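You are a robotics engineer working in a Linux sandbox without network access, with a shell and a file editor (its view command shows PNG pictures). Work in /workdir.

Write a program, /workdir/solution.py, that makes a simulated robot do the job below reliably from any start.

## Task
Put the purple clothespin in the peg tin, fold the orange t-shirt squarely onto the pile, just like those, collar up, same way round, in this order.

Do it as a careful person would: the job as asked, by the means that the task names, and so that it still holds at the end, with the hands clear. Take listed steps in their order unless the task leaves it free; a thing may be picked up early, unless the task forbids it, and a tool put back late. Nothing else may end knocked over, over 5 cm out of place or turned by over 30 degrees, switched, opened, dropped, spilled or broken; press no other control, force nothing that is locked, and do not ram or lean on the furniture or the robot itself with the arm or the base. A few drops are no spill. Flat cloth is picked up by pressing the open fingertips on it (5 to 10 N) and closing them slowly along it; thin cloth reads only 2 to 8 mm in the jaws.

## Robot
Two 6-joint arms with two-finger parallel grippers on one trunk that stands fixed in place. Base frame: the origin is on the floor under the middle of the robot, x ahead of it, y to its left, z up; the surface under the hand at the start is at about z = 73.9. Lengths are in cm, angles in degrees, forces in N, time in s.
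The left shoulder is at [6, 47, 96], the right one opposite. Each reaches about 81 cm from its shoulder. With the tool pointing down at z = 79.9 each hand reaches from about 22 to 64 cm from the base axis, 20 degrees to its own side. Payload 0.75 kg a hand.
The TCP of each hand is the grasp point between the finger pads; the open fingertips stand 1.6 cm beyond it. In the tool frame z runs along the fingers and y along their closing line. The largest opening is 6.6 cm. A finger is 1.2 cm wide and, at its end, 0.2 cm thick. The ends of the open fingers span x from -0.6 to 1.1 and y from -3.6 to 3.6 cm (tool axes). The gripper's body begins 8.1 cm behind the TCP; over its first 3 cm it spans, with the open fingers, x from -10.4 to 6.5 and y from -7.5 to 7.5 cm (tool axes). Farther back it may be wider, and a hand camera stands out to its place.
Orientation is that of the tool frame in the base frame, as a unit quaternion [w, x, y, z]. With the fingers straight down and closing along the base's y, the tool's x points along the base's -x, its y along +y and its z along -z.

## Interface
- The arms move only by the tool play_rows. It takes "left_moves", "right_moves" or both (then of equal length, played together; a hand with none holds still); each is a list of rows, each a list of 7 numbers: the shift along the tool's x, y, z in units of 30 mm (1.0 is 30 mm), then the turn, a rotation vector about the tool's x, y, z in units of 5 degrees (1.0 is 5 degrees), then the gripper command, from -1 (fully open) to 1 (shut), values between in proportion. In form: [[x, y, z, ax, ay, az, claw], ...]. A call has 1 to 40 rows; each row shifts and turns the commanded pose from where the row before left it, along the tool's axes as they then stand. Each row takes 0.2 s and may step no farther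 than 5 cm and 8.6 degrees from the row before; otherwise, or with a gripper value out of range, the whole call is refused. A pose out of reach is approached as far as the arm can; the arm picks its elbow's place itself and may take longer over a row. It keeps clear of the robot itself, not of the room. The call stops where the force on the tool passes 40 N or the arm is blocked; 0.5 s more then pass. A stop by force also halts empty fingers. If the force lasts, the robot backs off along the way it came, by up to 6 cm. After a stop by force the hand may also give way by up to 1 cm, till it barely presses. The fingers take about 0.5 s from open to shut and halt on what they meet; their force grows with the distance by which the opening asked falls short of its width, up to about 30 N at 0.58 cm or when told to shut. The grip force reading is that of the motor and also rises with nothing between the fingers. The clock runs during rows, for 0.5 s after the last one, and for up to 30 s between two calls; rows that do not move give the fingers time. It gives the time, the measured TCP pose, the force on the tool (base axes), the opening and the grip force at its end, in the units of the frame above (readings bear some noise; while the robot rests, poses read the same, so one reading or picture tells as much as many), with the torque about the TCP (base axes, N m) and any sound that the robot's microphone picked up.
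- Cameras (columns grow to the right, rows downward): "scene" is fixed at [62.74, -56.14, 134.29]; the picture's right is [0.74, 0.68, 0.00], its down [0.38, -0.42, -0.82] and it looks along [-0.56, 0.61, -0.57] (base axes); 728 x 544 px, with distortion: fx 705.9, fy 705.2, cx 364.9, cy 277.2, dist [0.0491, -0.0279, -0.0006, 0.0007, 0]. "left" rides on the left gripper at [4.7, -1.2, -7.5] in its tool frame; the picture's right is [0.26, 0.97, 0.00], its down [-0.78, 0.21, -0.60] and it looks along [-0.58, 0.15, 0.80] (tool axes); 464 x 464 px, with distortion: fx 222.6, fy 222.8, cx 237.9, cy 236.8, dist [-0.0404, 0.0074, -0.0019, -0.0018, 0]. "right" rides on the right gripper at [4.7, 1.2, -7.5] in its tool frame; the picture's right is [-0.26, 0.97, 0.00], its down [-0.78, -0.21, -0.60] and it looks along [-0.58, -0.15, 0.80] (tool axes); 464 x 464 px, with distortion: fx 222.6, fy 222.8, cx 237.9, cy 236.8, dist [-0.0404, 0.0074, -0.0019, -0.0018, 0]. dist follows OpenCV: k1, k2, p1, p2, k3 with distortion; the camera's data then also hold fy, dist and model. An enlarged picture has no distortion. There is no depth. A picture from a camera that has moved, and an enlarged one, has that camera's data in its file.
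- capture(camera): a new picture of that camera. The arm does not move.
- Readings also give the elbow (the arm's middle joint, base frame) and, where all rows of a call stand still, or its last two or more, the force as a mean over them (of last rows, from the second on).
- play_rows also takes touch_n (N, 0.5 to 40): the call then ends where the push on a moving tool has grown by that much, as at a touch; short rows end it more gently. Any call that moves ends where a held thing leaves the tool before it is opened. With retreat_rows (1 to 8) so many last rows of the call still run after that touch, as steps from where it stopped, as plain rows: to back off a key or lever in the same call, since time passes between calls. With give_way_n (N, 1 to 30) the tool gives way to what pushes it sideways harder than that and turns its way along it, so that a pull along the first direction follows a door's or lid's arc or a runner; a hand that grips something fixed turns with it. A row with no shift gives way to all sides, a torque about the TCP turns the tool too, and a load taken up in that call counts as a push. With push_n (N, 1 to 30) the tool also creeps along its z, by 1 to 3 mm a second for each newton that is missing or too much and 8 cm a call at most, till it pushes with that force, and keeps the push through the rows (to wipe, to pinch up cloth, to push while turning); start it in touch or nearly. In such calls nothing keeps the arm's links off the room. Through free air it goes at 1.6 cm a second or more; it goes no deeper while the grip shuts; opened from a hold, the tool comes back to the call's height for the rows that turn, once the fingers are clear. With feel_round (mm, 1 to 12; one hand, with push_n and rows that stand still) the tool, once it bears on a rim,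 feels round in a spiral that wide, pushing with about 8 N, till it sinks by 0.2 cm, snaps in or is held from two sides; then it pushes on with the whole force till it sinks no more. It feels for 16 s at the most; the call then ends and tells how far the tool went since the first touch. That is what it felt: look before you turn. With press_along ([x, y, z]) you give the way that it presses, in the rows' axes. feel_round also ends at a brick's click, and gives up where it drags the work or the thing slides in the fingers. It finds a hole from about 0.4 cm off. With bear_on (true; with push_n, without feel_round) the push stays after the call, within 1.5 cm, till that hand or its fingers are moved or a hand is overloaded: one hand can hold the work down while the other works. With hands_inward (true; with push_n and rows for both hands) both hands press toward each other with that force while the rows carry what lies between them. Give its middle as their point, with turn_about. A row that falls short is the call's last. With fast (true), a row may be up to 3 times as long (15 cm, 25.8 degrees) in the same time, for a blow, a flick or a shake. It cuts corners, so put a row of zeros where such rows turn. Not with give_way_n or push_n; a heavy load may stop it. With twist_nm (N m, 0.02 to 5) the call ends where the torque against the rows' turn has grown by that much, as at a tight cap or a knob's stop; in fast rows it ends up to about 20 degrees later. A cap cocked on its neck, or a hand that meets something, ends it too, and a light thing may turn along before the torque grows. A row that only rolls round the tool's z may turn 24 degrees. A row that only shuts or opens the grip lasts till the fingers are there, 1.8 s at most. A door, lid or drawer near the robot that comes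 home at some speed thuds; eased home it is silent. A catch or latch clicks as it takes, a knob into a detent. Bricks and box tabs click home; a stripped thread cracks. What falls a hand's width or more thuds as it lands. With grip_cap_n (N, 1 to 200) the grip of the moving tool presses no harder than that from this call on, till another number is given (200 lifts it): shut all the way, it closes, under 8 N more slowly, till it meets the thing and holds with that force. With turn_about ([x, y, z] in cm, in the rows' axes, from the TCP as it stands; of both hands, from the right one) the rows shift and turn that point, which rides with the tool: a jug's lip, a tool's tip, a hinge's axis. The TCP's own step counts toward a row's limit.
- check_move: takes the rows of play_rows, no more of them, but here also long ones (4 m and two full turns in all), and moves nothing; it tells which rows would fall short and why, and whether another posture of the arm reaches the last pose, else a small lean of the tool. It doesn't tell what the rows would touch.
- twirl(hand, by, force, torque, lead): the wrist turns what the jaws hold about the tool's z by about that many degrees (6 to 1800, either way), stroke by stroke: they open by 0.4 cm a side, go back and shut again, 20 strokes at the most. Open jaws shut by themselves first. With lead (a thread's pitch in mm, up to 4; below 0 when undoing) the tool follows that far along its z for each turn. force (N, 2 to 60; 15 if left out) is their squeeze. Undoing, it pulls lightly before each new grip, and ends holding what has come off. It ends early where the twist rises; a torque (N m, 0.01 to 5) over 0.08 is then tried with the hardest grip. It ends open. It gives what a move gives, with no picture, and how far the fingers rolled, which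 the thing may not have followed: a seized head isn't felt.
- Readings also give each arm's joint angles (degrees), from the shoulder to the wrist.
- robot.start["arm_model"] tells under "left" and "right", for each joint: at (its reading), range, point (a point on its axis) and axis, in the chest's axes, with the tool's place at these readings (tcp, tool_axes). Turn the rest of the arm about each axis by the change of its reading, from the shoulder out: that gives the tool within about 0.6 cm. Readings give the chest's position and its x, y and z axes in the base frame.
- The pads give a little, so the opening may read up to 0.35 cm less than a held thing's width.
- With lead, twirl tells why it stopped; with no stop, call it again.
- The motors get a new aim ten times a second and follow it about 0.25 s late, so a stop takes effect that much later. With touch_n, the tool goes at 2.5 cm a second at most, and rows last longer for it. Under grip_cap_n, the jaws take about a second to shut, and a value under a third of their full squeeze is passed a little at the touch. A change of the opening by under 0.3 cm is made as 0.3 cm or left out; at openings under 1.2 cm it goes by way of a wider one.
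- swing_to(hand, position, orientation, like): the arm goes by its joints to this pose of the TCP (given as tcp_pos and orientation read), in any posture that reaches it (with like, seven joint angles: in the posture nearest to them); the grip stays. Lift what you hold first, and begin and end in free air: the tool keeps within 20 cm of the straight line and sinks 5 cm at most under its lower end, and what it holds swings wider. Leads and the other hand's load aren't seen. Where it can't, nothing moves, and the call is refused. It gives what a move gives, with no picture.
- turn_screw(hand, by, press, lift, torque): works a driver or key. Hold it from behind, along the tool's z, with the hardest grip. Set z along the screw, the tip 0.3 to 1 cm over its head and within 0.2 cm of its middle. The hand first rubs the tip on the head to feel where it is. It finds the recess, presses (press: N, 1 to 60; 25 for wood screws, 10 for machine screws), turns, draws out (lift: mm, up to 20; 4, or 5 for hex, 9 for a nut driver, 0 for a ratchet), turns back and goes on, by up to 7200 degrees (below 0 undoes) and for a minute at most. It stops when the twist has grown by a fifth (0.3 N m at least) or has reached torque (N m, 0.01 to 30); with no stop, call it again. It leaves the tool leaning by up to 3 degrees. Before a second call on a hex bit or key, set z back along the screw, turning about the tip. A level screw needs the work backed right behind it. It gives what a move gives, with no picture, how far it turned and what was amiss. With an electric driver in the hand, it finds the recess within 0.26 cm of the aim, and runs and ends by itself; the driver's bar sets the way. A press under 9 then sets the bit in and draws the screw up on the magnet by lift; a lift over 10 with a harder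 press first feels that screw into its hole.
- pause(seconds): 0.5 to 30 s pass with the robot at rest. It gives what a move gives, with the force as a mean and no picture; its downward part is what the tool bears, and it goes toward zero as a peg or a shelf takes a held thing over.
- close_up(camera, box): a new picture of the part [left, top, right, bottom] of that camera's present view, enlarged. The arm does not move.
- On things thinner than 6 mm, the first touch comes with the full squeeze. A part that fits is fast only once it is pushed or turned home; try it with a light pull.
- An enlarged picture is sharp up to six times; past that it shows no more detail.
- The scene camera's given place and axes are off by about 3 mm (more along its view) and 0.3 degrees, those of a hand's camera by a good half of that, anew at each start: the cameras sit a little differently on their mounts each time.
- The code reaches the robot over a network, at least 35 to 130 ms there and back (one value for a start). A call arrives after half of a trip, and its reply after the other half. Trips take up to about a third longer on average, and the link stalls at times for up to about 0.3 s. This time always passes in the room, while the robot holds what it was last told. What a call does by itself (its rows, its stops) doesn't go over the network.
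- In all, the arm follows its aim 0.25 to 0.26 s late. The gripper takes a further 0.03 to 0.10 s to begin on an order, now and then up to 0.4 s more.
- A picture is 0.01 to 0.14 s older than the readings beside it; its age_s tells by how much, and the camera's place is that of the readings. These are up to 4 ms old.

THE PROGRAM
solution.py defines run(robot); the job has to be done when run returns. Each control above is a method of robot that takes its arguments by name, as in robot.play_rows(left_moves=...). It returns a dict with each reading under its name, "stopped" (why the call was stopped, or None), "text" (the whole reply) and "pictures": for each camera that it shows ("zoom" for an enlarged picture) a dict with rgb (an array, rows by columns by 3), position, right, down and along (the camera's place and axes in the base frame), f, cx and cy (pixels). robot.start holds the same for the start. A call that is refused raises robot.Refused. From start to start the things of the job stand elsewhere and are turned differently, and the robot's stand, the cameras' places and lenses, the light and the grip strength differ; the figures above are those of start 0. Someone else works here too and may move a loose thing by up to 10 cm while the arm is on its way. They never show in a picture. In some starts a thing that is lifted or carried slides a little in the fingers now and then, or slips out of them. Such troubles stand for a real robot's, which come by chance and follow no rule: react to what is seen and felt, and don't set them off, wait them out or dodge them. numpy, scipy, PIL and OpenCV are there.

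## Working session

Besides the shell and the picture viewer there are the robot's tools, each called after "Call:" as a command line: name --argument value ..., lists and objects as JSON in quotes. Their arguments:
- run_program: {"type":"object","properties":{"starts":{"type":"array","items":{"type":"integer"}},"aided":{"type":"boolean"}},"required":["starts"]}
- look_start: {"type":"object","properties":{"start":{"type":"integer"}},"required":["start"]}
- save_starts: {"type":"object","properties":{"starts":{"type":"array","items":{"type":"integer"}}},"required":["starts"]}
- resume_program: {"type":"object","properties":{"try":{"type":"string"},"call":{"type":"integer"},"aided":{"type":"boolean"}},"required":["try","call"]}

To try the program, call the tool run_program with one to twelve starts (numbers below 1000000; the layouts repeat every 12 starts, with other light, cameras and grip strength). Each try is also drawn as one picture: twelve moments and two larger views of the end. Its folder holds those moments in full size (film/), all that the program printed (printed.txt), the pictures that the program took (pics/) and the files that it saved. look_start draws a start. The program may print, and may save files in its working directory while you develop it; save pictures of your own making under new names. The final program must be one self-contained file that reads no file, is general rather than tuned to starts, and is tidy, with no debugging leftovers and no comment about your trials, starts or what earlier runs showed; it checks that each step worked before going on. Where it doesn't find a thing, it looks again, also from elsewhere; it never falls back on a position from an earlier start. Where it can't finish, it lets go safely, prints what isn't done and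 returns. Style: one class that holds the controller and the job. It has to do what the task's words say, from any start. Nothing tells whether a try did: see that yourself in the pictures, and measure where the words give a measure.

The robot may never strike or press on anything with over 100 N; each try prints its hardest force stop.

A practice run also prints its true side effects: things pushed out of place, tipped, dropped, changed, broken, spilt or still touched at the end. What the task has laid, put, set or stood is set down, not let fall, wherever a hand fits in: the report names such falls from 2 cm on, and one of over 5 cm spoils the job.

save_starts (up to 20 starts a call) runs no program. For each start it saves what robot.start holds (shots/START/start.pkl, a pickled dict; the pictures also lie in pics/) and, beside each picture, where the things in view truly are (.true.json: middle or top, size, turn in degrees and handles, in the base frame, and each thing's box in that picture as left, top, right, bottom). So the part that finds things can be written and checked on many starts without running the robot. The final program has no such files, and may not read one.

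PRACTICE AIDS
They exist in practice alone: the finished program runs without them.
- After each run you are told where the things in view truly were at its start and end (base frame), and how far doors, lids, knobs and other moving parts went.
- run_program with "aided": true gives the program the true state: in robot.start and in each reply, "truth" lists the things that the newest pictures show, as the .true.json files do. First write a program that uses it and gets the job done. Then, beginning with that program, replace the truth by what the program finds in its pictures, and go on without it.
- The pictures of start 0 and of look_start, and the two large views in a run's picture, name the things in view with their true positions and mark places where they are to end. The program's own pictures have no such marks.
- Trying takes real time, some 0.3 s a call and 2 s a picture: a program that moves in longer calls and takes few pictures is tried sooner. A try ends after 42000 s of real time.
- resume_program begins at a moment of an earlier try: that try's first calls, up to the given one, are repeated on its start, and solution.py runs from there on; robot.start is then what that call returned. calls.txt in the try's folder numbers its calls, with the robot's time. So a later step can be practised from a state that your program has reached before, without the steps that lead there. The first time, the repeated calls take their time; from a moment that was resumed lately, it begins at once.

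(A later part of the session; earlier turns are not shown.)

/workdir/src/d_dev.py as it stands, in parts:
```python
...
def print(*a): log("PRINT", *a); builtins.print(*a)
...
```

```bash
cd /workdir && cat src/b_ctl.py src/d_dev.py src/mk.py; cat runs/064_start36005/printed.txt; sed -n 70,175p runs/064_start36005/calls.txt | cut -c1-160
```

```text
class Laundry:
    """The controller and the job."""

    def __init__(self, robot):
        self.robot = robot
        self.reading = robot.start
        self.aim = {hand: self.pose(hand) for hand in SIDE}
        self.gap = dict.fromkeys(SIDE, OPEN)
        self.table = 73.9       # as told, until it has been touched
        self.squint = {}        # each hand camera's angular error, in its arm's axes
        self.free = 1           # the side away from the pile
        self.tin = self.pile = self.shirt = self.packet = None

    # ------------------------------------------------------------ moving

    def pose(self, hand):
        w, x, y, z = self.reading[hand + "_orientation"]
        turn = Rotation.from_quat([x, y, z, w])
        return np.array(self.reading[hand + "_tcp_pos"], float) + TIP * turn.apply(UP), turn

    def tip(self, hand):
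        return self.pose(hand)[0]

    def at(self, pose, u, v, height=0.):
        return placed(pose, (u, v)) + (self.table + height) * UP

    def holds(self, *hands, width=.08):
        gaps = [(self.reading[h + "_finger_gap"], self.reading[h + "_grasp_force"]) for h in hands]
        return all(gap >= width and (force >= 3 or gap >= .3) for gap, force in gaps)

    def rows(self, hand, path):
        tip, turn = self.aim[hand]
        tcp, rows = tip - TIP * turn.apply(UP), []
        for tip, new_turn, gap in path:
            new_tcp = tip - TIP * new_turn.apply(UP)
            shift, twist = turn.inv().apply(new_tcp - tcp), (turn.inv() * new_turn).as_rotvec()
            rows.append(np.r_[shift / 3, np.degrees(twist) / 5, np.clip(1 - 2 * gap / OPEN, -1, 1)].tolist())
            tcp, turn = new_tcp, new_turn
        return rows

    def play(self, paths, **options):
        """Play each hand's rows of (tip, turn, gap); False if they were cut short."""
        for first in range(0, max(map(len, paths.values())), 40):
            parts = {hand: path[first:first + 40] for hand, path in paths.items()}
            moves = {hand + "_moves": self.rows(hand, part) for hand, part in parts.items()}
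            self.reading = self.robot.play_rows(**moves, **options)
            lags = {hand: self.tip(hand) - part[-1][0] for hand, part in parts.items()}
            cut_short = self.reading["stopped"] or ("hand out of reach" in self.reading["text"]
                                                    and max(map(np.linalg.norm, lags.values())) > 2)
            for hand, lag in lags.items():
                tip, turn, self.gap[hand] = parts[hand][-1]
                if cut_short:
                    tip, turn = self.pose(hand)
                elif "push_n" in options:
                    way = turn.apply(options["press_along"])
                    tip = tip + way * (lag @ way + .1 * options["push_n"])
                elif lag[2] < 0 or self.reading[hand + "_force"][2] < 2:
                    tip = tip + (lag[2] - np.clip(lag[2], -.6, .2)) * UP
                self.aim[hand] = tip, turn
            if cut_short:
                return False
        return True

    def move(self, ways, step=4., rest=0, **options):
        """Move hands together through waypoints (tip, turn, gap); what is left out stays."""
        paths = {hand: [(*self.aim[hand], self.gap[hand])] for hand in ways}
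        for stops in zip(*ways.values()):
            legs, count = {}, 1
            for hand, stop in zip(ways, stops):
                last = paths[hand][-1]
                tip, turn, gap = (old if new is None else new for new, old in zip([*stop, None, None], last))
                turn = reaching(hand, tip, turn, .3)
                shift, twist = tip - last[0], (turn * last[1].inv()).as_rotvec()
                legs[hand] = last, shift, twist, gap
                count = max(count, np.linalg.norm(shift) / step, np.degrees(np.linalg.norm(twist)) / 8.3)
            for hand, (last, shift, twist, gap) in legs.items():
                paths[hand] += [(last[0] + t * shift, Rotation.from_rotvec(t * twist) * last[1], gap)
                                for t in np.linspace(0, 1, int(np.ceil(count)) + 1)[1:]]
        return self.play({hand: path[1:] + path[-1:] * rest for hand, path in paths.items()}, **options)

    def approach(self, ways, **options):
        """Move through free air; a stretched arm that falls short is drawn in and tries again."""
        for _ in range(3):
            if self.move(ways, rest=1, **options):
                return
            self.move({h: [(self.tip(h) - 3 * heading(azimuth(h, self.tip(h))) + 3 * UP,)] for h in ways}, step=1.5)
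        raise RuntimeError("a hand cannot get to the cloth")

    def settle(self, goals, axes=1., tries=2):
        """Make up for the way by which the soft joints trail their aim."""
        for _ in range(tries):
            errors = {hand: (goal - self.tip(hand)) * axes for hand, goal in goals.items()}
            ways = {hand: [(self.aim[hand][0] + .9 * error,)] for hand, error in errors.items()
                    if .35 < np.linalg.norm(error) < 4}
            if not ways or not self.move(ways, step=1.5):
                return

    def pushing(self, hands, force):
        down = np.mean([self.aim[hand][1].inv().apply(-UP) for hand in hands], 0)
        return {"push_n": force, "press_along": (down / np.linalg.norm(down)).tolist()}

    def press(self, hands, force=5):
        """Sink until the fingertips bear on what is under them."""
        for count in [5] + [3] * 3 + [6] * 9:
            before = {hand: self.tip(hand)[2] for hand in hands}
            self.play({h: [(*self.aim[h], self.gap[h])] * count for h in hands}, **self.pushing(hands, force))
            hands = [h for h in hands if self.reading[h + "_force"][2]
                     < np.interp(before[h] - self.tip(h)[2], [.05, .2, .6], [1.5, 3.5, 4.5])]
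            if not hands:
                return

    def ease_off(self, hand, clearance):
        """Rise from a press until the fingertips are just clear."""
        height = self.tip(hand)[2] + clearance
        for step in [.5] + [.3] * 7:
            self.move({hand: [(self.aim[hand][0] + step * UP,)]})
            if self.tip(hand)[2] >= height and self.reading[hand + "_force"][2] < 1.5:
                return

    def rise(self, hands, height):
        ways = {hand: [(self.aim[hand][0] * LEVEL + (self.table + height) * UP,)] for hand in hands
                if self.aim[hand][0][2] < self.table + height - 1}
        if ways:
            self.move(ways)

    def park(self, *hands):
        self.rise(hands, 10)
        self.move({h: [(np.array([36, 38 * SIDE[h], self.table + 26]), tool(), OPEN)] for h in hands})

    def carry(self, ways, committed=None):
        """Carry cloth through the waypoints, passing over any that an arm falls short of.

        If a hand loses it before the waypoint committed, it is taken back the same way and the
        result is False; later it falls into place. Without committed, a loss ends the move.
        """
        hand, first, step = next(iter(ways)), 0, 2.5
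        while first < len(ways[hand]):
            arrived = self.move({h: way[first:] for h, way in ways.items()}, step=step, rest=1)
            reached = first + np.argmin([np.linalg.norm(stop[0] - self.tip(hand)) for stop in ways[hand][first:]])
            if not self.holds(*ways):
                onward = committed is not None and reached >= committed
                if committed is not None:
                    self.move({h: way[reached::1 if onward else -1] for h, way in ways.items()}, step=2.5)
                return onward
            if "force" not in (self.reading["stopped"] or ""):
                first = len(ways[hand]) if arrived else reached + 1
            elif step > 1:
                first, step = reached, .8
            else:
                raise RuntimeError("something is in the arm's way")
        return True

    def let_go(self, sweeps, gap=1.3):
        """Open a little and draw the fingers off the cloth along each hand's sweep."""
        self.move({hand: [(None, None, gap)] * 2 + [(self.aim[hand][0] + sweep,),
                                                    (self.aim[hand][0] + 1.15 * sweep + 4 * UP,)]
                   for hand, sweep in sweeps.items()}, step=1.3)

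    # ------------------------------------------------------------ looking

    def hand_error(self, hand, tip):
        """The rotation vector in degrees by which a hand at that place truly differs from its reading."""
        return Rotation.from_euler("z", azimuth(hand, tip), degrees=True).apply(self.squint[hand])

    def picture(self, camera):
        """A new picture, with the camera's known error taken out and the doubt that remains."""
        picture = dict(self.robot.capture(camera=camera)["pictures"][camera])
        eye = np.array(picture["position"], float)
        picture.update(position=eye, pivot=eye, doubt=(.3, .3))
        if camera in SIDE:
            picture.update(pivot=self.tip(camera), doubt=(4., .5))
        if camera in self.squint:
            tip = self.tip(camera)
            turn = Rotation.from_rotvec(np.radians(self.hand_error(camera, tip)))
            picture.update({axis: turn.apply(picture[axis]) for axis in ("right", "down", "along")},
                           position=tip + turn.apply(eye - tip), doubt=(.8, .4))
        return picture

    def view(self, camera):
        picture = self.picture(camera)
        return {**picture, **colour_masks(picture)}

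    def find(self, thing, height, least, most):
        """The points of the thing's largest patch, looking from more and more places."""
        for spot in (None, (38, 38), (30, 18), (44, 52), (27, 45)):
            if spot:
                self.rise(SIDE, 14)
                self.move({hand: [(np.array([spot[0], spot[1] * side, self.table + 26]), tool(), OPEN)]
                           for hand, side in SIDE.items()}, rest=1)
            found = [patch for camera in ("scene", *SIDE)
                     for patch in patches(self.view(camera), thing, self.table + height, least, most)]
            if found:
                return max(found, key=len)
        raise RuntimeError(f"the {thing} is nowhere to be seen")

    def look_down(self, hand, pose, height):
        tip, turn = self.at(pose, -3, 0, height), tool(pose[2] - 15 * SIDE[hand], -12, pose[2])
        self.rise([hand], 14)
        self.move({hand: [(tip, reaching(hand, tip, turn, 1.), OPEN)]}, rest=1)
        return self.view(hand)

    def survey(self):
        """Views of the middle of the table from all three cameras."""
        self.rise(SIDE, 9)
        self.move({hand: [(np.array([37, 19 * side, self.table + 25]), tool(-40 * side), OPEN)]
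                   for hand, side in SIDE.items()}, rest=1)
        return [self.view(camera) for camera in (*SIDE, "scene")]

    # ------------------------------------------------------------ the clothespin

    def see_tin(self, views):
        """Update the tin's place; False if too little of it shows."""
        found = [patch for view in views for patch in patches(view, "tin", self.table + 2.5, 20, 260)]
        if not found:
            return False
        middle, _, covered, _ = fit(views, "tin", tin_outline, max(found, key=len).mean(0)[:2], [4, 4],
                                    self.table + np.linspace(.2, TIN_HEIGHT, 3), 5)
        self.tin = np.r_[middle, 0.]
        return covered > .25

    def pick_peg(self, hand, peg):
        """Close in on the peg, looking again on the way, and lift it."""
        yaw = azimuth(hand, self.at(peg, 0, 0))
        for height in (10, 4, 4, 4):
            yaw += wrapped(peg[2] - yaw, 180)
            tip = self.at(peg, 0, 0, height)
            self.move({hand: [(tip, tool(yaw, base_lean(tip), 180), OPEN)]}, rest=1)
            found = patches(self.view(hand), "peg", self.table + .8, 2.5, 30)
            if not found:
                return False
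            peg = pose_of(found[0])
            if height < 5 and np.linalg.norm(peg[:2] - tip[:2]) < 1.5 and abs(wrapped(peg[2] - yaw, 180)) < 20:
                break
        else:
            return False
        tip = self.at(peg, 0, 0, 2.5)
        self.move({hand: [(tip, tool(yaw + wrapped(peg[2] - yaw, 180), base_lean(tip), 180), 4.2)]})
        self.settle({hand: tip}, LEVEL)
        self.press([hand])
        touched = self.tip(hand)[2] - 2.1 * abs(self.pose(hand)[1].apply([0, 1, 0])[2])
        if abs(touched - self.table) < 2:
            self.table = touched - .1
        self.ease_off(hand, .25)
        self.move({hand: [(None, None, 0.)]}, rest=5, grip_cap_n=15)
        self.rise([hand], 9)
        return self.holds(hand, width=.6)

    def set_peg_down(self, hand, tip):
        """Lower the peg till it touches and leave it; False if it is caught up too high."""
        self.move({hand: [(self.aim[hand][0] * LEVEL + (tip[2] + 2) * UP,)]}, step=1.5)
        self.settle({hand: tip}, LEVEL, 1)
        self.press([hand])
        down = self.tip(hand)[2] < tip[2] + 1.6
        if down:
            self.move({hand: [(self.aim[hand][0] + .6 * UP, None, 2.8)]}, rest=2)
        self.rise([hand], 10)
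        return down

    def lay_peg_in_tin(self, hand):
        for _ in range(5):
            tip = self.at(self.tin, 0, 0, 9.5)
            self.move({hand: [(tip, tool(0, base_lean(tip), 180))]}, rest=1)
            if not self.holds(hand, width=.6):
                return False
            if not (self.see_tin([self.view(hand)]) or self.see_tin([self.view("scene")])):
                self.move({hand: [(np.array([34, tip[1], self.table + 28]), tool(0, 15, 180))]}, rest=1)
                self.see_tin([self.view(hand), self.view("scene")])
            elif np.linalg.norm(self.tin[:2] - tip[:2]) < 2.5:
                tip = self.at(self.tin, 0, 0, 6.5)
                self.move({hand: [(tip,)]})
                self.settle({hand: tip}, LEVEL)
                if self.holds(hand, width=.6) and self.set_peg_down(hand, self.at(self.tin, 0, 0, .4)):
                    return True
        raise RuntimeError("the clothespin does not go into the tin")

    def pass_peg_on(self, hand):
        """Lay the peg lightly where the other hand reaches it; gives its pose, or None if it was lost."""
        between = np.array([36., 0., self.table + 1.2])
        self.move({hand: [(between + 6 * UP, tool())]})
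        held = self.holds(hand, width=.6)
        if held:
            self.move({hand: [(between,)]}, step=1.5)
            self.settle({hand: between}, tries=1)
            self.move({hand: [(None, None, 2.8)]}, rest=2)
        self.park(hand)
        return between * LEVEL if held else None

    def put_peg_away(self):
        self.tin = np.r_[self.find("tin", 2.5, 30, 260).mean(0)[:2], 0.]
        tin_hand, passed = HAND[1 if self.tin[1] > 0 else -1], None
        for _ in range(8):
            peg, passed = pose_of(self.find("peg", .8, 2.5, 30)) if passed is None else passed, None
            if np.linalg.norm(peg[:2] - self.tin[:2]) < TIN_RADIUS - 1:
                return
            near = np.linalg.norm(peg[:2] - SHOULDER[tin_hand][:2]) < 59
            hand = tin_hand if near or peg[1] * SIDE[tin_hand] > 0 else HAND[-SIDE[tin_hand]]
            if self.tip(HAND[-SIDE[hand]])[1] * SIDE[hand] > -35:
                self.park(HAND[-SIDE[hand]])
            if not self.pick_peg(hand, peg):
                self.move({hand: [(self.aim[hand][0] * LEVEL + (self.table + 22) * UP, None, OPEN)]}, rest=1)
            elif hand != tin_hand:
                passed = self.pass_peg_on(hand)
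            elif self.lay_peg_in_tin(hand):
                view = self.view(hand)
                self.see_tin([view])
                if all(np.linalg.norm(patch.mean(0)[:2] - self.tin[:2]) < TIN_RADIUS - 1
                       for patch in patches(view, "peg", self.table + 1.2, 1.5, 30)):
                    return
        raise RuntimeError("the clothespin could not be carried to the tin")



# ---- development wrapper
import pickle, sys, time, base64, builtins, traceback
np.set_printoptions(suppress=True, precision=1, linewidth=250)
LOG = []; RAW = []
def log(*a): LOG.append(' '.join(' '.join(str(x) for x in a).split()))
def print(*a): log("PRINT", *a); builtins.print(*a)
_fit, _lm = fit, landmark_shift
def slim(v): return {k: (cv2.imencode(".jpg", v[k], [1, 97, cv2.IMWRITE_JPEG_SAMPLING_FACTOR, 0x111111])[1] if k == "rgb" else v[k]) for k in v if k not in ("shirt", "peg", "tin", "pile", "dark", "plain")}
def fit(views, thing, outline, guess, *a, **kw):
    r = _fit(views, thing, outline, guess, *a, **kw); log("FIT", thing, r[0], f"cov {r[2]:.2f} out {r[3]:.2f}", "guess", np.array(guess, float)[:3])
    RAW.append(("fit", dict(views=[slim(v) for v in views], thing=thing, outline=outline.__name__, guess=guess, args=a, kw=kw, res=r))); return r
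def landmark_shift(p, outline, at, *a):
    r = _lm(p, outline, at, *a); log("LM", r[0][:2], "" if r[1] else "NOMATCH"); RAW.append(("lm", dict(p=slim(p), outline=outline, at=at, args=a, res=r))); return r
class Spy:
    def __init__(s, robot): s.r = robot; s.start = robot.start; s.Refused = robot.Refused; s.n = BASE; s.job = None; s.t0 = time.time(); s.seen = {}
    def __getattr__(s, name):
        def call(**k):
            f = sys._getframe(1); names = []
            while f and f.f_code.co_name != "work": names.append(f.f_code.co_name); f = f.f_back
            names = [n for n in names if n not in ("play", "move", "<listcomp>", "<genexpr>", "go", "view", "picture")]
            r = getattr(s.r, name)(**k); s.n += 1; RAW.append((s.n, {a: b for a, b in r.items() if a != 'pictures'} | ({'pic': slim(r['pictures'][k['camera']])} if name == 'capture' else {})))
            t = f"{s.n} {'<'.join(names[:2])} {k.get('camera', '')} t={r.get('time_s', '')} {r.get('stopped') or ''}"
            if name == "play_rows":
                s.job.reading = r
                for h in SIDE:
                    if h + "_moves" in k:
                        p, R = s.job.pose(h); t += f" | {h[0]} {p} d={p - s.job.ends[h]} l={np.degrees(np.arccos(min(1, -R.apply(UP)[2]))):.0f} F={np.round(r[h + '_force']).astype(int)} g={r[h + '_finger_gap']}/{r[h + '_grasp_force']:.0f}"
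                t += "".join(" !! " + x[:5] + x[51:130] for x in r["text"].split("\n") if "out of reach" in x)
                t += " ".join(x for x in r["text"].split("\n") if "sound" in x.lower() or "heard" in x)
            log(t)
            for x in r.get("truth", []):
                if x["name"] == "orange t-shirt": d = f"mid {x['centre']} own {np.array(x['own_corners'])} neck {x['neck']} top {x['top_z']} Q {np.array(x['corners'])}"
                elif "centre" in x and "yaw" in x: d = f"{x['centre']} {x['yaw']}"
                else: continue
                key = x["name"] + (str(x["foot_top_z"][1] - x["foot_top_z"][0] > 2.25) if "folded" in x["name"] else "")
                if s.seen.get(key) != d: s.seen[key] = d; log("TRUE", x["name"], d)
            return r
        return call
class Dev(Laundry):
    def play(self, paths, **o):
        self.ends = {h: p[-1][0] for h, p in paths.items()}
        return super().play(paths, **o)
    def steps(self):
        def wrap(i, f):
            def go():
                STATES[i] = (self.robot.n, pickle.dumps({k: v for k, v in self.__dict__.items() if k not in ("robot", "ends")} | {"reading": {k: v for k, v in self.reading.items() if k not in ("pictures", "truth", "arm_model")}, "aim": {h: (a[0], a[1].as_quat()) for h, a in self.aim.items()}}))
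                log("STAGE", i, f.__name__, "call", self.robot.n, "table", round(self.table, 2), "squint", *self.squint.values(), f"w={time.time() - self.robot.t0:.0f}"); f()
            return go
        return [(n, wrap(i, f)) for i, (n, f) in enumerate(super().steps())][FIRST:LAST + 1]
STATES = {}
def run(robot):
    spy = Spy(robot); state = STATE and pickle.loads(base64.b64decode(STATE))
    if state: spy.start = state["reading"]
    job = spy.job = Dev(spy)
    if state: job.__dict__.update(state); job.aim = {h: (a[0], Rotation.from_quat(a[1])) for h, a in job.aim.items()}
    try: job.work()
    except Exception: print(traceback.format_exc()[-600:])
    finally:
        open("log.txt", "w").write("\n".join(LOG) + "\n"); pickle.dump(RAW, open("raw.pkl", "wb")); pickle.dump(STATES, open("states.pkl", "wb"))
"""mk.py final | mk.py dev [LAST] | mk.py RUN STAGE [LAST]"""
import sys,pickle,base64,os
a=sys.argv[1:]; S=''.join(open('/workdir/src/'+f).read() for f in('a_head.py','b_ctl.py','c_job.py'))
open('/workdir/src/core.py','w').write(S)
if a[0]!='final':
    S+=open('/workdir/src/d_dev.py').read()
    if a[0]=='dev': S+=f"BASE=0;FIRST=0;LAST={a[1] if a[1:] else 99};STATE=None\n"
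    else:
        n,st=pickle.load(open(f'/workdir/runs/{a[0]}/states.pkl','rb'))[int(a[1])]; print('resume at call',n)
        S+=f"BASE={n};FIRST={a[1]};LAST={a[2] if a[2:] else 99};STATE={base64.b64encode(st)!r}\n"
    if os.environ.get('X'): S+=open('/workdir/src/'+os.environ['X']).read()
open('/workdir/solution.py','w').write(S); compile(S,'s','exec')
Stopped because a side of the t-shirt does not lie folded in. Not done: folding in the t-shirt's first side; folding in its second side; folding it in half; turning it the pile's way round; laying it on the pile; making it smooth and square there
70 77.8 s capture
71 78.0 s capture
72 78.1 s capture
73 80.8 s play_rows
74 82.4 s play_rows
75 83.7 s play_rows
76 84.9 s play_rows
77 86.6 s play_rows
78 87.8 s play_rows
79 89.6 s play_rows
80 89.8 s capture
81 89.9 s capture
82 90.1 s capture
83 93.1 s play_rows
84 93.2 s capture
85 93.3 s capture
86 94.7 s play_rows
87 95.5 s play_rows
88 97.2 s play_rows
89 98.5 s play_rows
90 99.7 s play_rows
91 99.8 s capture
92 99.9 s capture
93 100.8 s play_rows
94 102.4 s play_rows
95 102.5 s capture
96 104.8 s play_rows
97 106.3 s play_rows
98 110.4 s play_rows
99 112.4 s play_rows
100 115.7 s play_rows
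101 116.8 s play_rows
102 119.8 s play_rows
103 119.9 s capture
104 120.1 s capture
105 120.2 s capture
106 123.6 s play_rows
107 125.2 s play_rows
108 126.5 s play_rows
109 127.7 s play_rows
110 130.3 s play_rows
111 131.6 s play_rows
112 133.6 s play_rows
113 133.7 s capture
114 133.9 s capture
115 134.0 s capture
116 137.3 s play_rows
117 137.4 s capture
118 137.5 s capture
119 138.7 s play_rows
120 141.3 s play_rows
121 141.5 s capture
122 141.6 s capture
123 141.8 s capture
124 145.4 s play_rows
125 145.5 s capture
126 145.7 s capture
127 146.7 s play_rows
128 149.3 s play_rows
129 149.5 s capture
130 149.6 s capture
131 149.8 s capture
```

```bash
cd /workdir && mkdir -p keep && cp solution.py keep/final_064.py && cp -r src keep/src_064 && python3 src/mk.py dev 1 && cat dev/lg.sh dev/fv.py dev/fin.py dev/ed.py
```

```text
#!/bin/bash
# lg.sh RUN FROMSTAGE TOSTAGE [T]
awk -v a=$2 -v b=$3 '/^STAGE/{s=$2} s>=a&&s<=b' /workdir/runs/$1/log.txt | grep -v " t=$" | { if [ -z "$4" ]; then grep -v "^TRUE"; else sed 's/ Q \[.*//'; fi; } | sed 's/\[ /[/g; s/\. / /g; s/\.\]/]/g; s/-0 /0 /g; s/<[a-z_]*//' | cut -c1-230
"""fv.py RUN[:i,j..] ... : ortho mosaics of the fits"""
import sys; sys.path[:0]=['/workdir/dev','/workdir/src']
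from u import *
from top import sheet
import core
def raw(run): return pickle.load(open(f'/workdir/runs/{run}/raw.pkl','rb'))
def dec(v): return {**v,'rgb':cv2.imdecode(v['rgb'],1)}
def tile(f,label='',half=None,px=400,cam=None):
    out=getattr(core,f['outline'])(f['res'][0]); c=(out.max(0)+out.min(0))/2
    half=half or max((out.max(0)-out.min(0))[:2])/2+6; s=px/2/half; z=np.mean(f['args'][1])
    box=(c[0]-half,c[0]+half,c[1]-half,c[1]+half)
    V=[dec(v) for v in f['views']]
    ims=[ortho(v,z,*box,s=s) for v in V]
    if len(ims)==3:
        if cam is not None: im=ims[cam]
        else:
            sc=[((i[...,0].astype(int)-i[...,2])>50).sum() for i in ims]; im=ims[int(np.argmax(sc))]
    else: im=ims[0]
    im=grid(im,box[1],box[3],s)
    P=np.c_[(box[3]-out[:,1])*s,(box[1]-out[:,0])*s].round().astype(np.int32)
    cv2.polylines(im,[P],True,(0,0,255),1); cv2.putText(im,label,(30,im.shape[0]-5),0,.45,(0,0,255))
    return im
if __name__=='__main__':
    T=[]
    for a in sys.argv[1:]:
        run,_,w=a.partition(':'); F=[f for k,f in raw(run) if k=='fit' and f['thing']!='tin']
        for i in (map(int,w.split(',')) if w else range(len(F))): T.append(tile(F[i],f'{run} {i}'))
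    sheet(T,4)
"""helpers for runs of the final build"""
from ev import *
import json
def pics(run):
    out=[]
    for f in sorted(glob.glob(f'/workdir/runs/{run}/pics/*.png')):
        d=json.load(open(f[:-3]+'json')); d['rgb']=cv2.imread(f)[...,::-1].copy(); d['position']=np.array(d['position']); d['name']=os.path.basename(f)[:-4]; out.append(d)
    return out
if __name__=='__main__':
    lo,hi=map(int,sys.argv[2:4]); T=[]
    for p in pics(sys.argv[1]):
        if lo<=int(p['name'][:3])<=hi and any(c in p['name'] for c in sys.argv[4].split(',')):
            im=cv2.resize(p['rgb'],(266,266),interpolation=cv2.INTER_AREA); cv2.putText(im,p['name']+' %d,%d,%d'%tuple(p['position']),(3,14),0,.45,(0,0,255)); T.append(im)
    sheet(T,6)
def ed(f,*pairs):
    p='/workdir/src/'+f; s=open(p).read()
    for a,b in zip(pairs[::2],pairs[1::2]):
        if isinstance(a,tuple):
            i=s.index(a[0]); j=s.index(a[1],i+1); s=s[:i]+b+s[j:]
        else:
            assert s.count(a)==1,(s.count(a),a); s=s.replace(a,b)
    open(p,'w').write(s)
```

Call:
run_program --starts '[36005]' --aided true

```text
start 36005: the program ran to its end; ended at 128 s after 113 calls; force stops 0; side effects: none; picture: runs/065_start36005/film.png
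truly, at the start (base frame, cm): purple clothespin middle [26.3, 36.7, 75.4], turned -52.0 degrees; peg tin top [33.4, -22.3, 75.3], turned -174.0 degrees; orange t-shirt middle [49.7, 8.4, 75.1], its own corners (two of the hem, then the upper outer ends) [[28.3, -10.5, 75.1], [25.0, 22.7, 75.1], [58.6, 34.7, 75.2], [63.6, -15.6, 75.2]], the middle of its top edge [69.8, 10.4, 75.1], 100% lying open; peg tin middle [33.4, -22.3, 76.9], turned -84.0 degrees; clothespin jaw middle [25.7, 36.2, 75.4], turned to -0.0 degrees (shut 0.0, open 14.0); folded child t-shirt middle [56.6, -28.0, 78.0], turned -86.0 degrees; folded child t-shirt middle [56.4, -27.9, 75.9], turned -89.0 degrees
truly, at the end (base frame, cm): purple clothespin middle [32.8, -22.2, 75.8], turned 0.0 degrees; peg tin top [33.4, -22.3, 75.3], turned -174.0 degrees; orange t-shirt middle [47.1, -4.1, 75.4], its own corners (two of the hem, then the upper outer ends) [[25.3, -8.3, 76.6], [23.1, 7.5, 75.0], [57.3, 18.4, 75.1], [59.4, -3.8, 77.0]], the middle of its top edge [67.1, -6.4, 75.1], 78% lying open; peg tin middle [33.4, -22.3, 76.9], turned -84.0 degrees; clothespin jaw middle [32.9, -23.0, 75.8], turned to -0.0 degrees (shut 0.0, open 14.0); folded child t-shirt middle [56.6, -28.0, 78.0], turned -86.0 degrees; folded child t-shirt middle [56.4, -27.9, 75.9], turned -89.0 degrees
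truly, parts that move: clothespin jaw turns from 0 (shut) to 14 (open) degrees: -0 at the start, -0 to -0 on the way, -0 at the end
```

```bash
cd /workdir/dev && ./lg.sh 065_start36005 1 1 T | tail -60; cd ..; diff <(cut -d' ' -f1,2,4 runs/064_start36005/calls.txt | head -113) <(cut -d' ' -f1,2,4 runs/065_start36005/calls.txt) | head -10; sed -n 1,12p runs/064_start36005/calls.txt; ls runs/064_start36005/pics | tr '\n' ' '
```

```text
STAGE 1 fold_first_side call 58 table 75.1 squint w=142
62 survey t=71.7 | l [36.6 19.1 100.4] d=[-0.4 0.1 0.3] l=0 F=[-2 2 -1] g=6.61/0 | r [36.5 -19.2 100.2] d=[-0.5 -0.2 0.1] l=0 F=[-2 -2 -1] g=6.61/0
FIT shirt [26.5 5.4 5.5] cov 1.00 out 0.00 guess [26 7.5 0 ]
66 look_down t=74.3 | r [51.8 -27.7 99.1] d=[0 -0.2 0 ] l=12 F=[-5 -2 -2] g=6.61/0
TRUE rag carton [76.1, -58.5, 80.9] -79.0
68 look_down t=76.1 | r [53.3 -28.4 88.6] d=[0 0.4 0.5] l=12 F=[1 1 1] g=6.61/0
FIT pile [56 -28.7 4.7 21 18.3] cov 0.95 out 0.00 guess [56.3 -28.6 3.7]
70 survey t=78.4 | l [36.8 18.9 100.4] d=[-0.2 -0.1 0.3] l=0 F=[-3 2 0] g=6.61/0 | r [37.2 -18.8 99.6] d=[0.2 0.2 -0.5] l=1 F=[3 2 1] g=6.61/0
FIT shirt [26.6 5.5 5.5] cov 1.00 out 0.00 guess [26 7.3 0 ]
74 approach t=81.7 | l [44.3 19 77.4] d=[0.3 -0.3 0.5] l=0 F=[-1 -1 1] g=2.23/0
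75 press t=83.3 | l [44.3 19.1 75.9] d=[0.3 -0.3 -1.3] l=0 F=[-1 1 1] g=2.23/0
76 press t=84.5 | l [44.3 19 75.1] d=[0.3 -0.3 -0.2] l=0 F=[0 0 2] g=2.23/0
77 press t=85.7 | l [44.4 19 75 ] d=[0.4 -0.4 0.3] l=0 F=[-3 2 11] g=2.23/0
TRUE orange t-shirt mid [49.4, 8.1, 75.1] own [[28.1 -10.9 75.1] [24.8 22.3 75.1] [58.1 34.4 75.2] [63.5 -15.5 75.1]] neck [69.5, 10.2, 75.1] top 75.6
78 drag t=87.4 | l [42 23.8 75 ] d=[0.5 -1 0.6] l=1 F=[3 -3 6] g=2.23/0
TRUE orange t-shirt mid [47.3, 12.6, 75.1] own [[27 -6.7 75.1] [22.3 26.2 75.1] [56 38.9 75.1] [61.1 -11.2 75.2]] neck [67.2, 14.8, 75.1] top 75.5
79 rise t=88.7 | l [41.3 24.8 83.3] d=[-0.2 0 -0.8] l=1 F=[1 -1 -1] g=2.23/0
TRUE orange t-shirt mid [47.1, 12.9, 75.1] own [[27 -6.6 75.1] [22.2 26.4 75.1] [55.7 39.2 75.1] [61 -10.9 75.1]] neck [67.0, 15.1, 75.1] top 75.6
80 survey t=90.5 | l [37.2 19.2 99.1] d=[0.2 0.2 -1 ] l=1 F=[0 0 -2] g=6.61/0 | r [37.2 -18.8 99.6] d=[0.2 0.2 -0.5] l=0 F=[4 2 1] g=6.61/0
FIT shirt [24.5 9.8 6.6] cov 0.98 out 0.00 guess [24.4 9.9 5.5]
84 approach t=94.0 | l [28.5 -5.7 78.7] d=[0.4 -0.1 0.4] l=5 F=[-2 4 0] g=6.0/0 | r [60.8 -9.8 79 ] d=[-0.2 0.7 0.6] l=20 F=[0 0 1] g=6.0/0
LM [-1.6 -0.5]
LM [0.9 0 ]
87 pinch t=95.1 | l [28.9 -5.8 77 ] d=[-0.1 -0.2 0.2] l=6 F=[-2 6 0] g=3.31/0 | r [59.2 -10.9 75.4] d=[-0.3 0.1 -1.4] l=19 F=[5 2 0] g=3.28/0
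88 press t=96.7 | l [29 -6.1 75.8] d=[0 -0.4 -1 ] l=5 F=[0 1 1] g=3.31/0 | r [59.5 -10.7 75.4] d=[0 0.3 -0.6] l=20 F=[-7 -5 6] g=3.31/0
89 press t=98.0 | l [29.1 -6.1 75 ] d=[0.3 -0.4 -0.2] l=5 F=[-1 1 2] g=3.31/0
90 press t=99.2 | l [29.1 -6.2 74.6] d=[0.4 -0.5 0.2] l=5 F=[-1 3 6] g=3.31/0
LM [0.1 0 ]
LM [0.1 0.1]
93 pinch t=100.3 | l [29 -5.7 74.7] d=[-0.1 -0.2 -1.4] l=6 F=[2 -7 0] g=3.31/0
TRUE orange t-shirt mid [47.1, 12.9, 75.1] own [[26.9 -6.1 75.1] [22.2 26.4 75.1] [55.7 39.2 75.1] [61 -10.9 75.1]] neck [67.0, 15.1, 75.1] top 75.6
94 press t=102.0 | l [29 -5.7 74.7] d=[-0.1 -0.2 -0.6] l=6 F=[0 0 8] g=3.22/0
LM [-0.1 0.5]
96 pinch t=103.0 | l [28.8 -4.9 75.1] d=[-0.2 0.1 -1 ] l=6 F=[2 -6 -2] g=3.31/0
TRUE orange t-shirt mid [47.1, 12.9, 75.1] own [[26.7 -6.2 75.1] [22.2 26.4 75.1] [55.7 39.2 75.1] [61 -10.9 75.1]] neck [67.0, 15.1, 75.1] top 75.6
97 press t=104.6 | l [28.9 -5.2 74.9] d=[-0.1 -0.2 -0.8] l=5 F=[1 -4 0] g=3.31/0
98 press t=105.9 | l [29 -5.4 74.7] d=[0 -0.4 0.3] l=5 F=[-1 2 4] g=3.31/0
TRUE orange t-shirt mid [47.1, 12.9, 75.1] own [[26.8 -6.3 75.1] [22.2 26.4 75.1] [55.7 39.2 75.1] [61 -10.9 75.1]] neck [67.0, 15.1, 75.1] top 75.6
99 press t=107.1 | l [29 -5.4 74.6] d=[0 -0.4 0.6] l=5 F=[-1 2 6] g=3.33/1
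LM [-0.1 -0.2]
101 pinch t=109.5 | l [29.1 -5.3 74.7] d=[0.1 -0.3 0.7] l=5 F=[-1 1 4] g=0.2/33 | r [59.7 -10.5 75.3] d=[0.1 0.5 0.4] l=21 F=[-3 -2 6] g=0.17/33
TRUE orange t-shirt mid [46.9, 11.7, 75.1] own [[27.4 -5.6 75.1] [21.6 24.7 75.1] [54.9 38.2 75.1] [61.8 -11.2 75.5]] neck [66.6, 14.4, 75.1] top 76.0
102 pinch t=110.9 | l [28.9 -4.8 75.9] d=[-0.2 0.5 -1.3] l=7 F=[-1 0 -1] g=0.2/33 | r [59.2 -10.7 75.8] d=[-0.5 -0.2 -1.9] l=19 F=[0 -1 -2] g=0.17/34
TRUE orange t-shirt mid [46.9, 11.7, 75.1] own [[27.2 -5.1 76.2] [21.6 24.7 75.1] [54.9 38.2 75.1] [61.3 -11.4 75.4]] neck [66.6, 14.4, 75.1] top 76.8
103 carry t=114.9 | l [27.7 -19.2 83.5] d=[0.5 0.2 1 ] l=30 F=[-1 2 1] g=0.2/33 | r [58.2 -27.1 87.3] d=[-0.4 0.2 -0.4] l=14 F=[3 1 -1] g=0.17/33
TRUE orange t-shirt mid [47.2, -6.8, 76.8] own [[26.6 -19.2 84 ] [23.2 8 75.1] [57.3 18.5 75.1] [58.6 -27.8 85.8]] neck [67.2, -6.3, 75.1] top 87.4
104 settle t=115.7 | l [27.4 -19.4 82.7] d=[0.7 0.1 0.3] l=30 F=[0 0 1] g=0.2/32 | r [58.2 -27.2 87.5] d=[-0.8 0.3 -0.5] l=13 F=[-1 0 -2] g=0.17/33
TRUE orange t-shirt mid [47.1, -6.8, 76.8] own [[26.2 -19.4 83.2] [23.1 7.9 75.1] [57.3 18.5 75.1] [58.6 -28 85.9]] neck [67.2, -6.4, 75.1] top 87.6
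105 carry t=119.8 | l [27.2 -11.7 76.4] d=[0 -0.4 0.4] l=10 F=[0 0 1] g=0.2/33 | r [59 -3.5 78.3] d=[0.4 0.1 1.6] l=30 F=[0 0 1] g=0.14/33
TRUE orange t-shirt mid [47.1, -4.3, 75.5] own [[25.7 -11.7 76.9] [23.1 7.5 75 ] [57.3 18.4 75.1] [60 -4.5 78.5]] neck [67.1, -6.4, 75.1] top 78.5
106 settle t=120.8 | l [27.1 -11 74.9] d=[-0.1 -0.1 -0.9] l=9 F=[1 -4 1] g=0.2/33 | r [58.6 -3.6 76.9] d=[0.4 0.1 0.3] l=30 F=[0 0 1] g=0.14/33
TRUE orange t-shirt mid [47.1, -4.3, 75.4] own [[25.6 -11 75.4] [23.1 7.5 75 ] [57.3 18.4 75.1] [59.6 -4.2 77.2]] neck [67.1, -6.4, 75.1] top 78.3
107 settle t=121.7 | l [27.1 -10.9 75.4] d=[-0.2 0.3 -1.1] l=8 F=[0 2 -1] g=0.2/33
TRUE orange t-shirt mid [47.1, -4.3, 75.4] own [[25.6 -10.9 75.9] [23.1 7.5 75 ] [57.3 18.4 75.1] [59.6 -4.1 77.2]] neck [67.1, -6.4, 75.1] top 78.3
108 let_go t=124.3 | l [27.1 -7.8 79.2] d=[-0.2 0.2 -0.7] l=8 F=[2 -4 0] g=1.28/0 | r [57.9 -1 78 ] d=[-0.3 -0.6 -2.7] l=30 F=[0 1 -2] g=1.25/0
TRUE orange t-shirt mid [47.1, -4.1, 75.4] own [[25.3 -8.3 76.6] [23.1 7.5 75 ] [57.3 18.4 75.1] [59.4 -3.8 77 ]] neck [67.1, -6.4, 75.1] top 78.3
109 rise t=125.3 | l [27 -7.7 83.1] d=[-0.3 0.3 -1 ] l=8 F=[0 0 -1] g=1.28/0 | r [58.1 -0.9 83.6] d=[-0.2 -0.5 -0.5] l=30 F=[0 0 -2] g=1.25/0
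110 survey t=128.0 | l [37.1 18.9 100.6] d=[0.1 -0.1 0.5] l=1 F=[2 -2 1] g=6.61/0 | r [37.2 -18.8 101.2] d=[0.2 0.2 1.1] l=1 F=[2 1 0] g=6.58/0
FIT shirt [24.5 -8.6 3.7 -1 7.7 10.5] cov 0.95 out 0.00 guess [25 -7.6 0 ]
6,8c6,8
< 6 0.9 capture
< 7 3.4 play_rows
< 8 5.8 play_rows
---
> 6 1.0 capture
> 7 3.5 play_rows
> 8 5.9 play_rows
10,20c10,20
< 10 7.2 play_rows
1 0.1 s capture
2 0.3 s capture
3 0.5 s capture
4 0.6 s capture
5 0.8 s capture
6 0.9 s capture
7 3.4 s play_rows
8 5.8 s play_rows
9 6.0 s capture
10 7.2 s play_rows
11 7.4 s capture
12 8.3 s play_rows
000_left.json 000_left.png 000_right.json 000_right.png 000_scene.json 000_scene.png 001_scene.json 001_scene.png 002_left.json 002_left.png 003_right.json 003_right.png 004_scene.json 004_scene.png 005_left.json 005_left.png 006_right.json 006_right.png 010_left.json 010_left.png 012_left.json 012_left.png 036_right.json 036_right.png 038_right.json 038_right.png 056_right.json 056_right.png 068_right.json 068_right.png 069_scene.json 069_scene.png 070_left.json 070_left.png 071_right.json 071_right.png 073_left.json 073_left.png 074_right.json 074_right.png 075_scene.json 075_scene.png 077_right.json 077_right.png 079_right.json 079_right.png 082_left.json 082_left.png 083_right.json 083_right.png 084_scene.json 084_scene.png 094_left.json 094_left.png 095_right.json 095_right.png 096_scene.json 096_scene.png 098_right.json 098_right.png 099_left.json 099_left.png 106_right.json 106_right.png 107_left.json 107_left.png 111_left.json 111_left.png 122_left.json 122_left.png 123_right.json 123_right.png 124_scene.json 124_scene.png 133_left.json 133_left.png 134_right.json 134_right.png 135_scene.json 135_scene.png 137_right.json 137_right.png 138_left.json 138_left.png 142_left.json 142_left.png 143_right.json 143_right.png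 144_scene.json 144_scene.png 146_right.json 146_right.png 147_left.json 147_left.png 151_left.json 151_left.png 152_right.json 152_right.png 153_scene.json 153_scene.png 
```

```bash
cd /workdir && cat runs/*/log.txt | grep -E "^[0-9]+ " | sed -E 's/^[0-9]+ ([a-z_<]+) +t=[0-9.]* ([^|]*).*/\1 :: \2/' | grep -v ":: *$" | grep "::" | sed -E 's/[0-9]+(\.[0-9]+)?/N/g' | sort | uniq -c | sort -rn | head -30; echo; cd dev; ./lg.sh 065_start36005 0 0 | cut -c1-150 | head -60
```

```text
    511 press :: w=N 
    481 settle :: w=N 
    465 go :: w=N 
    177 lift :: w=N 
    158 close :: w=N 
    138 hover :: w=N 
    119 release :: w=N 
     72 park :: w=N 
     65 tow :: w=N 
     46 fold :: w=N 
     46 drag :: w=N 
     30 over :: w=N 
     25 lay :: w=N 
     19 slide :: w=N 
     18 up :: w=N 
     12 drop :: w=N 
     12 close :: w=N stopped in row N (left hand): the force on the tool passed its limit at N N (the readings are from after the stop); the commanded pose is now the measured one
     11 carry :: w=N 
      8 settle<lay_side_over :: stopped in row N (left hand): the arm was blocked (arm near the other arm); the commanded pose is now the measured one 
      7 roll :: w=N 
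      5 down :: w=N 
      5 again :: w=N 
      4 pinch<lay_side_over :: stopped in row N (left hand): the held thing left the tool; the commanded pose is now the measured one 
      2 turn :: w=N 
      2 settle :: w=N stopped in row N (left hand): the arm was blocked (hand on the other arm); the commanded pose is now the measured one
      2 scoop :: w=N 
      2 hover :: w=N stopped in row N (right hand): the force on the tool passed its limit at N N (the readings are from after the stop); the commanded pose is now the measured one
      2 close :: w=N stopped in row N (left hand): the held thing left the tool; the commanded pose is now the measured one
      1 up :: w=N stopped in row N (right hand): the held thing left the tool; the commanded pose is now the measured one
      1 settle :: w=N stopped in row N (left hand): the force on the tool passed its limit at N N (the readings are from after the stop); the commanded pose is now the measured one

STAGE 0 put_peg_away call 0 table 73.9 squint w=0
7 park t=3.5 | r [35.8 -38 99.8] d=[-0.2 0 -0.1] l=1 F=[2 0 0] g=6.61/0
8 pick_peg t=5.9 | l [25.4 35.6 84.1] d=[0.3 -0.6 0.2] l=9 F=[0 -1 2] g=6.61/0
10 pick_peg t=7.3 | l [26.7 36.2 78.2] d=[0.5 -0.7 0.3] l=3 F=[0 0 0] g=6.61/0
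12 pick_peg t=8.8 | l [26.6 36 76.5] d=[0.4 -0.3 0.1] l=4 F=[0 1 1] g=4.21/0
13 settle t=9.7 | l [26.2 36.2 76.4] d=[0.4 -0.3 0 ] l=4 F=[0 0 -1] g=4.21/0
14 press t=11.3 | l [26.3 36.1 76 ] d=[0.6 -0.4 -0.4] l=4 F=[0 0 1] g=4.21/0
15 press t=12.6 | l [26.3 36.2 75.7] d=[0.6 -0.4 0.2] l=4 F=[0 0 0] g=4.21/0
16 press t=13.8 | l [26.3 36.1 75.4] d=[0.6 -0.4 0.2] l=4 F=[1 -1 2] g=4.21/0
17 press t=15.1 | l [26.3 36.1 75.1] d=[0.6 -0.4 0.2] l=4 F=[1 0 1] g=4.21/0
18 press t=16.9 | l [26.3 36.1 75 ] d=[0.6 -0.4 0.4] l=4 F=[1 0 10] g=4.21/1
19 ease_off t=17.7 | l [26.1 36.2 75.1] d=[0.3 -0.3 0.1] l=4 F=[1 0 -1] g=4.21/0
20 ease_off t=18.6 | l [26.1 36.2 75.4] d=[0.3 -0.3 0.1] l=5 F=[2 -1 -2] g=4.21/0
21 pick_peg t=22.1 | l [25.9 36.4 75.5] d=[0.2 -0.1 0.2] l=5 F=[1 0 0] g=1.25/16
22 rise t=23.3 | l [25.5 36.4 83.9] d=[-0.2 -0.1 0.2] l=5 F=[0 1 -1] g=1.25/16
23 pass_peg_on t=26.1 | l [36.1 0.3 82.4] d=[0.1 0.3 0.4] l=0 F=[-1 4 0] g=1.25/16
24 pass_peg_on t=27.7 | l [36.3 -0.1 76.7] d=[0.3 -0.1 0.8] l=1 F=[0 0 1] g=1.25/16
25 settle t=28.5 | l [36.2 0.1 75.9] d=[0.6 0 0.1] l=0 F=[0 1 1] g=1.25/16
26 pass_peg_on t=30.0 | l [36.2 0.2 75.7] d=[0.5 0.2 -0.1] l=0 F=[-1 1 2] g=2.84/0
27 rise t=31.2 | l [35.9 0.7 82.9] d=[0.2 0.6 -1.9] l=2 F=[1 1 -1] g=2.84/0
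28 park t=34.1 | l [36.3 37.7 101 ] d=[0.3 -0.3 0.3] l=0 F=[2 -1 1] g=6.61/0
29 pick_peg t=37.1 | r [35.9 -0.4 85.1] d=[-0.1 -0.4 0.3] l=0 F=[-3 -4 0] g=6.61/0
31 pick_peg t=38.7 | r [36.1 -0.1 79.4] d=[0.3 0.2 0.6] l=1 F=[0 0 0] g=6.61/0
33 pick_peg t=40.2 | r [36.2 -0.1 77.5] d=[0.2 0.2 0.2] l=1 F=[1 0 1] g=4.21/0
34 press t=41.8 | r [36.2 0 76 ] d=[0.3 0.2 -1.3] l=1 F=[0 0 1] g=4.21/0
35 press t=43.1 | r [36.2 0 75.3] d=[0.3 0.2 -0.3] l=1 F=[-1 0 2] g=4.21/0
36 press t=44.3 | r [36.2 0 75.2] d=[0.3 0.3 0.5] l=1 F=[-1 -3 6] g=4.21/0
37 ease_off t=45.1 | r [36.1 -0.1 75.2] d=[0.2 0.2 0 ] l=1 F=[-1 -2 4] g=4.18/0
38 ease_off t=46.0 | r [36.1 -0.1 75.2] d=[0.2 0.2 -0.3] l=1 F=[1 1 3] g=4.18/0
39 ease_off t=46.9 | r [36.1 -0.2 75.2] d=[0.1 0 -0.6] l=0 F=[1 2 1] g=4.18/0
40 ease_off t=47.7 | r [36 -0.4 75.2] d=[0 -0.1 -0.9] l=0 F=[1 2 1] g=4.21/0
41 ease_off t=48.5 | r [35.9 -0.4 75.2] d=[0 -0.2 -0.9] l=0 F=[2 2 0] g=4.21/0
42 ease_off t=49.4 | r [35.9 -0.5 75.3] d=[-0.1 -0.3 -0.9] l=1 F=[2 4 -1] g=4.21/0
43 ease_off t=50.2 | r [35.8 -0.6 75.4] d=[-0.1 -0.4 -0.7] l=1 F=[2 3 -1] g=4.21/0
44 ease_off t=51.0 | r [35.8 -0.7 75.6] d=[-0.1 -0.4 -0.7] l=1 F=[1 3 -2] g=4.21/0
45 pick_peg t=54.5 | r [35.8 -0.6 75.8] d=[-0.1 -0.4 -0.5] l=1 F=[1 2 1] g=1.25/12
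46 rise t=55.5 | r [35.9 -0.6 83 ] d=[-0.1 -0.4 -1.1] l=2 F=[1 0 0] g=1.22/16
47 lay_peg_in_tin t=57.8 | r [31.8 -24.5 85.4] d=[-0.2 0.1 0.8] l=0 F=[2 1 -1] g=1.22/16
FIT tin [33.1 -22.6] cov 0.47 out 0.00 guess [32.3 -21.2]
49 lay_peg_in_tin t=59.0 | r [32.9 -22.8 82.1] d=[-0.2 -0.2 0.5] l=0 F=[-1 -2 0] g=1.22/16
50 set_peg_down t=60.3 | r [33.4 -22.3 78 ] d=[0.3 0.3 0.5] l=1 F=[1 0 1] g=1.22/16
51 settle t=61.2 | r [33 -22.6 77.7] d=[0.1 0.3 -0.1] l=1 F=[1 2 0] g=1.22/16
52 press t=62.8 | r [33.1 -22.5 76.9] d=[0.2 0.4 -0.9] l=1 F=[0 1 1] g=1.22/16
53 press t=64.0 | r [33.1 -22.5 76.3] d=[0.2 0.4 -0.1] l=1 F=[0 0 2] g=1.22/16
54 press t=65.3 | r [33.1 -22.5 75.7] d=[0.2 0.4 -0.1] l=1 F=[0 0 4] g=1.22/16
55 press t=66.5 | r [33.1 -22.5 75.7] d=[0.2 0.4 0.5] l=1 F=[-1 0 7] g=1.22/16
56 set_peg_down t=67.8 | r [33 -22.6 75.7] d=[0.1 0.3 -0.2] l=1 F=[1 1 0] g=2.84/0
57 rise t=69.0 | r [32.3 -23.2 84.1] d=[-0.6 -0.3 -1 ] l=0 F=[-1 0 0] g=2.84/0
FIT tin [33.1 -22.7] cov 0.83 out 0.00 guess [33.4 -23.1]
```

```bash
cd /workdir && python3 - <<'E'
import glob,re
# gap readings along carries in side folds
rows=[]
for f in sorted(glob.glob('runs/0[4-6]*/log.txt')):
    L=open(f).read().split('\n')
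    for i,l in enumerate(L):
        if re.match(r'\d+ carry<lay_side_over',l):
            g=[float(x) for x in re.findall(r'g=([-0-9.]+)/',l)]
            rows.append((f.split('/')[1],l.split()[0],g,l))
print(len(rows))
for r in rows:
    if min(r[2])<.12: print(r[0],r[3][:260])
import numpy as np
G=np.array([r[2] for r in rows]); print(np.percentile(G,[1,5,25,50,75,95],axis=0))
E
```

```text
228
043_start1208 116 carry<lay_side_over t=127.5 | l [ 26.3 -12.4 76.8] d=[ 0.1 -0.2 0.5] l=11 F=[ 2 -1 0] g=0.1/33 | r [58.5 -5.1 77.7] d=[ 0.9 -0.1 1.8] l=25 F=[2 1 0] g=0.13/33
051_start371005 129 carry<lay_side_over t=150.8 | l [54.5 -2.7 76.1] d=[ 0.4 -0.2 1.3] l=35 F=[ 1 -1 1] g=0.22/22 | r [22.8 4.9 73.9] d=[ 0.1 -0.3 -0.9] l=12 F=[2 4 1] g=0.11/23
055_start812342 99 carry<lay_side_over t=110.6 | l [ 27.9 -22.4 78.9] d=[0.7 0.2 0.4] l=43 F=[ 0 -1 1] g=0.09/33 | r [ 58.6 -30.9 83.1] d=[-0. 0.2 -0. ] l=14 F=[ 3 1 -1] g=0.15/33
055_start812342 101 carry<lay_side_over t=116.0 | l [ 27.3 -12.7 76.6] d=[ 0.1 -0. 0.2] l=13 F=[-1 1 1] g=0.09/33 | r [59.1 -5.1 77.7] d=[ 0.5 -0.1 1.4] l=27 F=[0 0 1] g=0.15/33
[[0.1081 0.13  ]
 [0.15   0.14  ]
 [0.18   0.18  ]
 [0.195  0.21  ]
 [0.22   0.24  ]
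 [0.24   0.41  ]]
```

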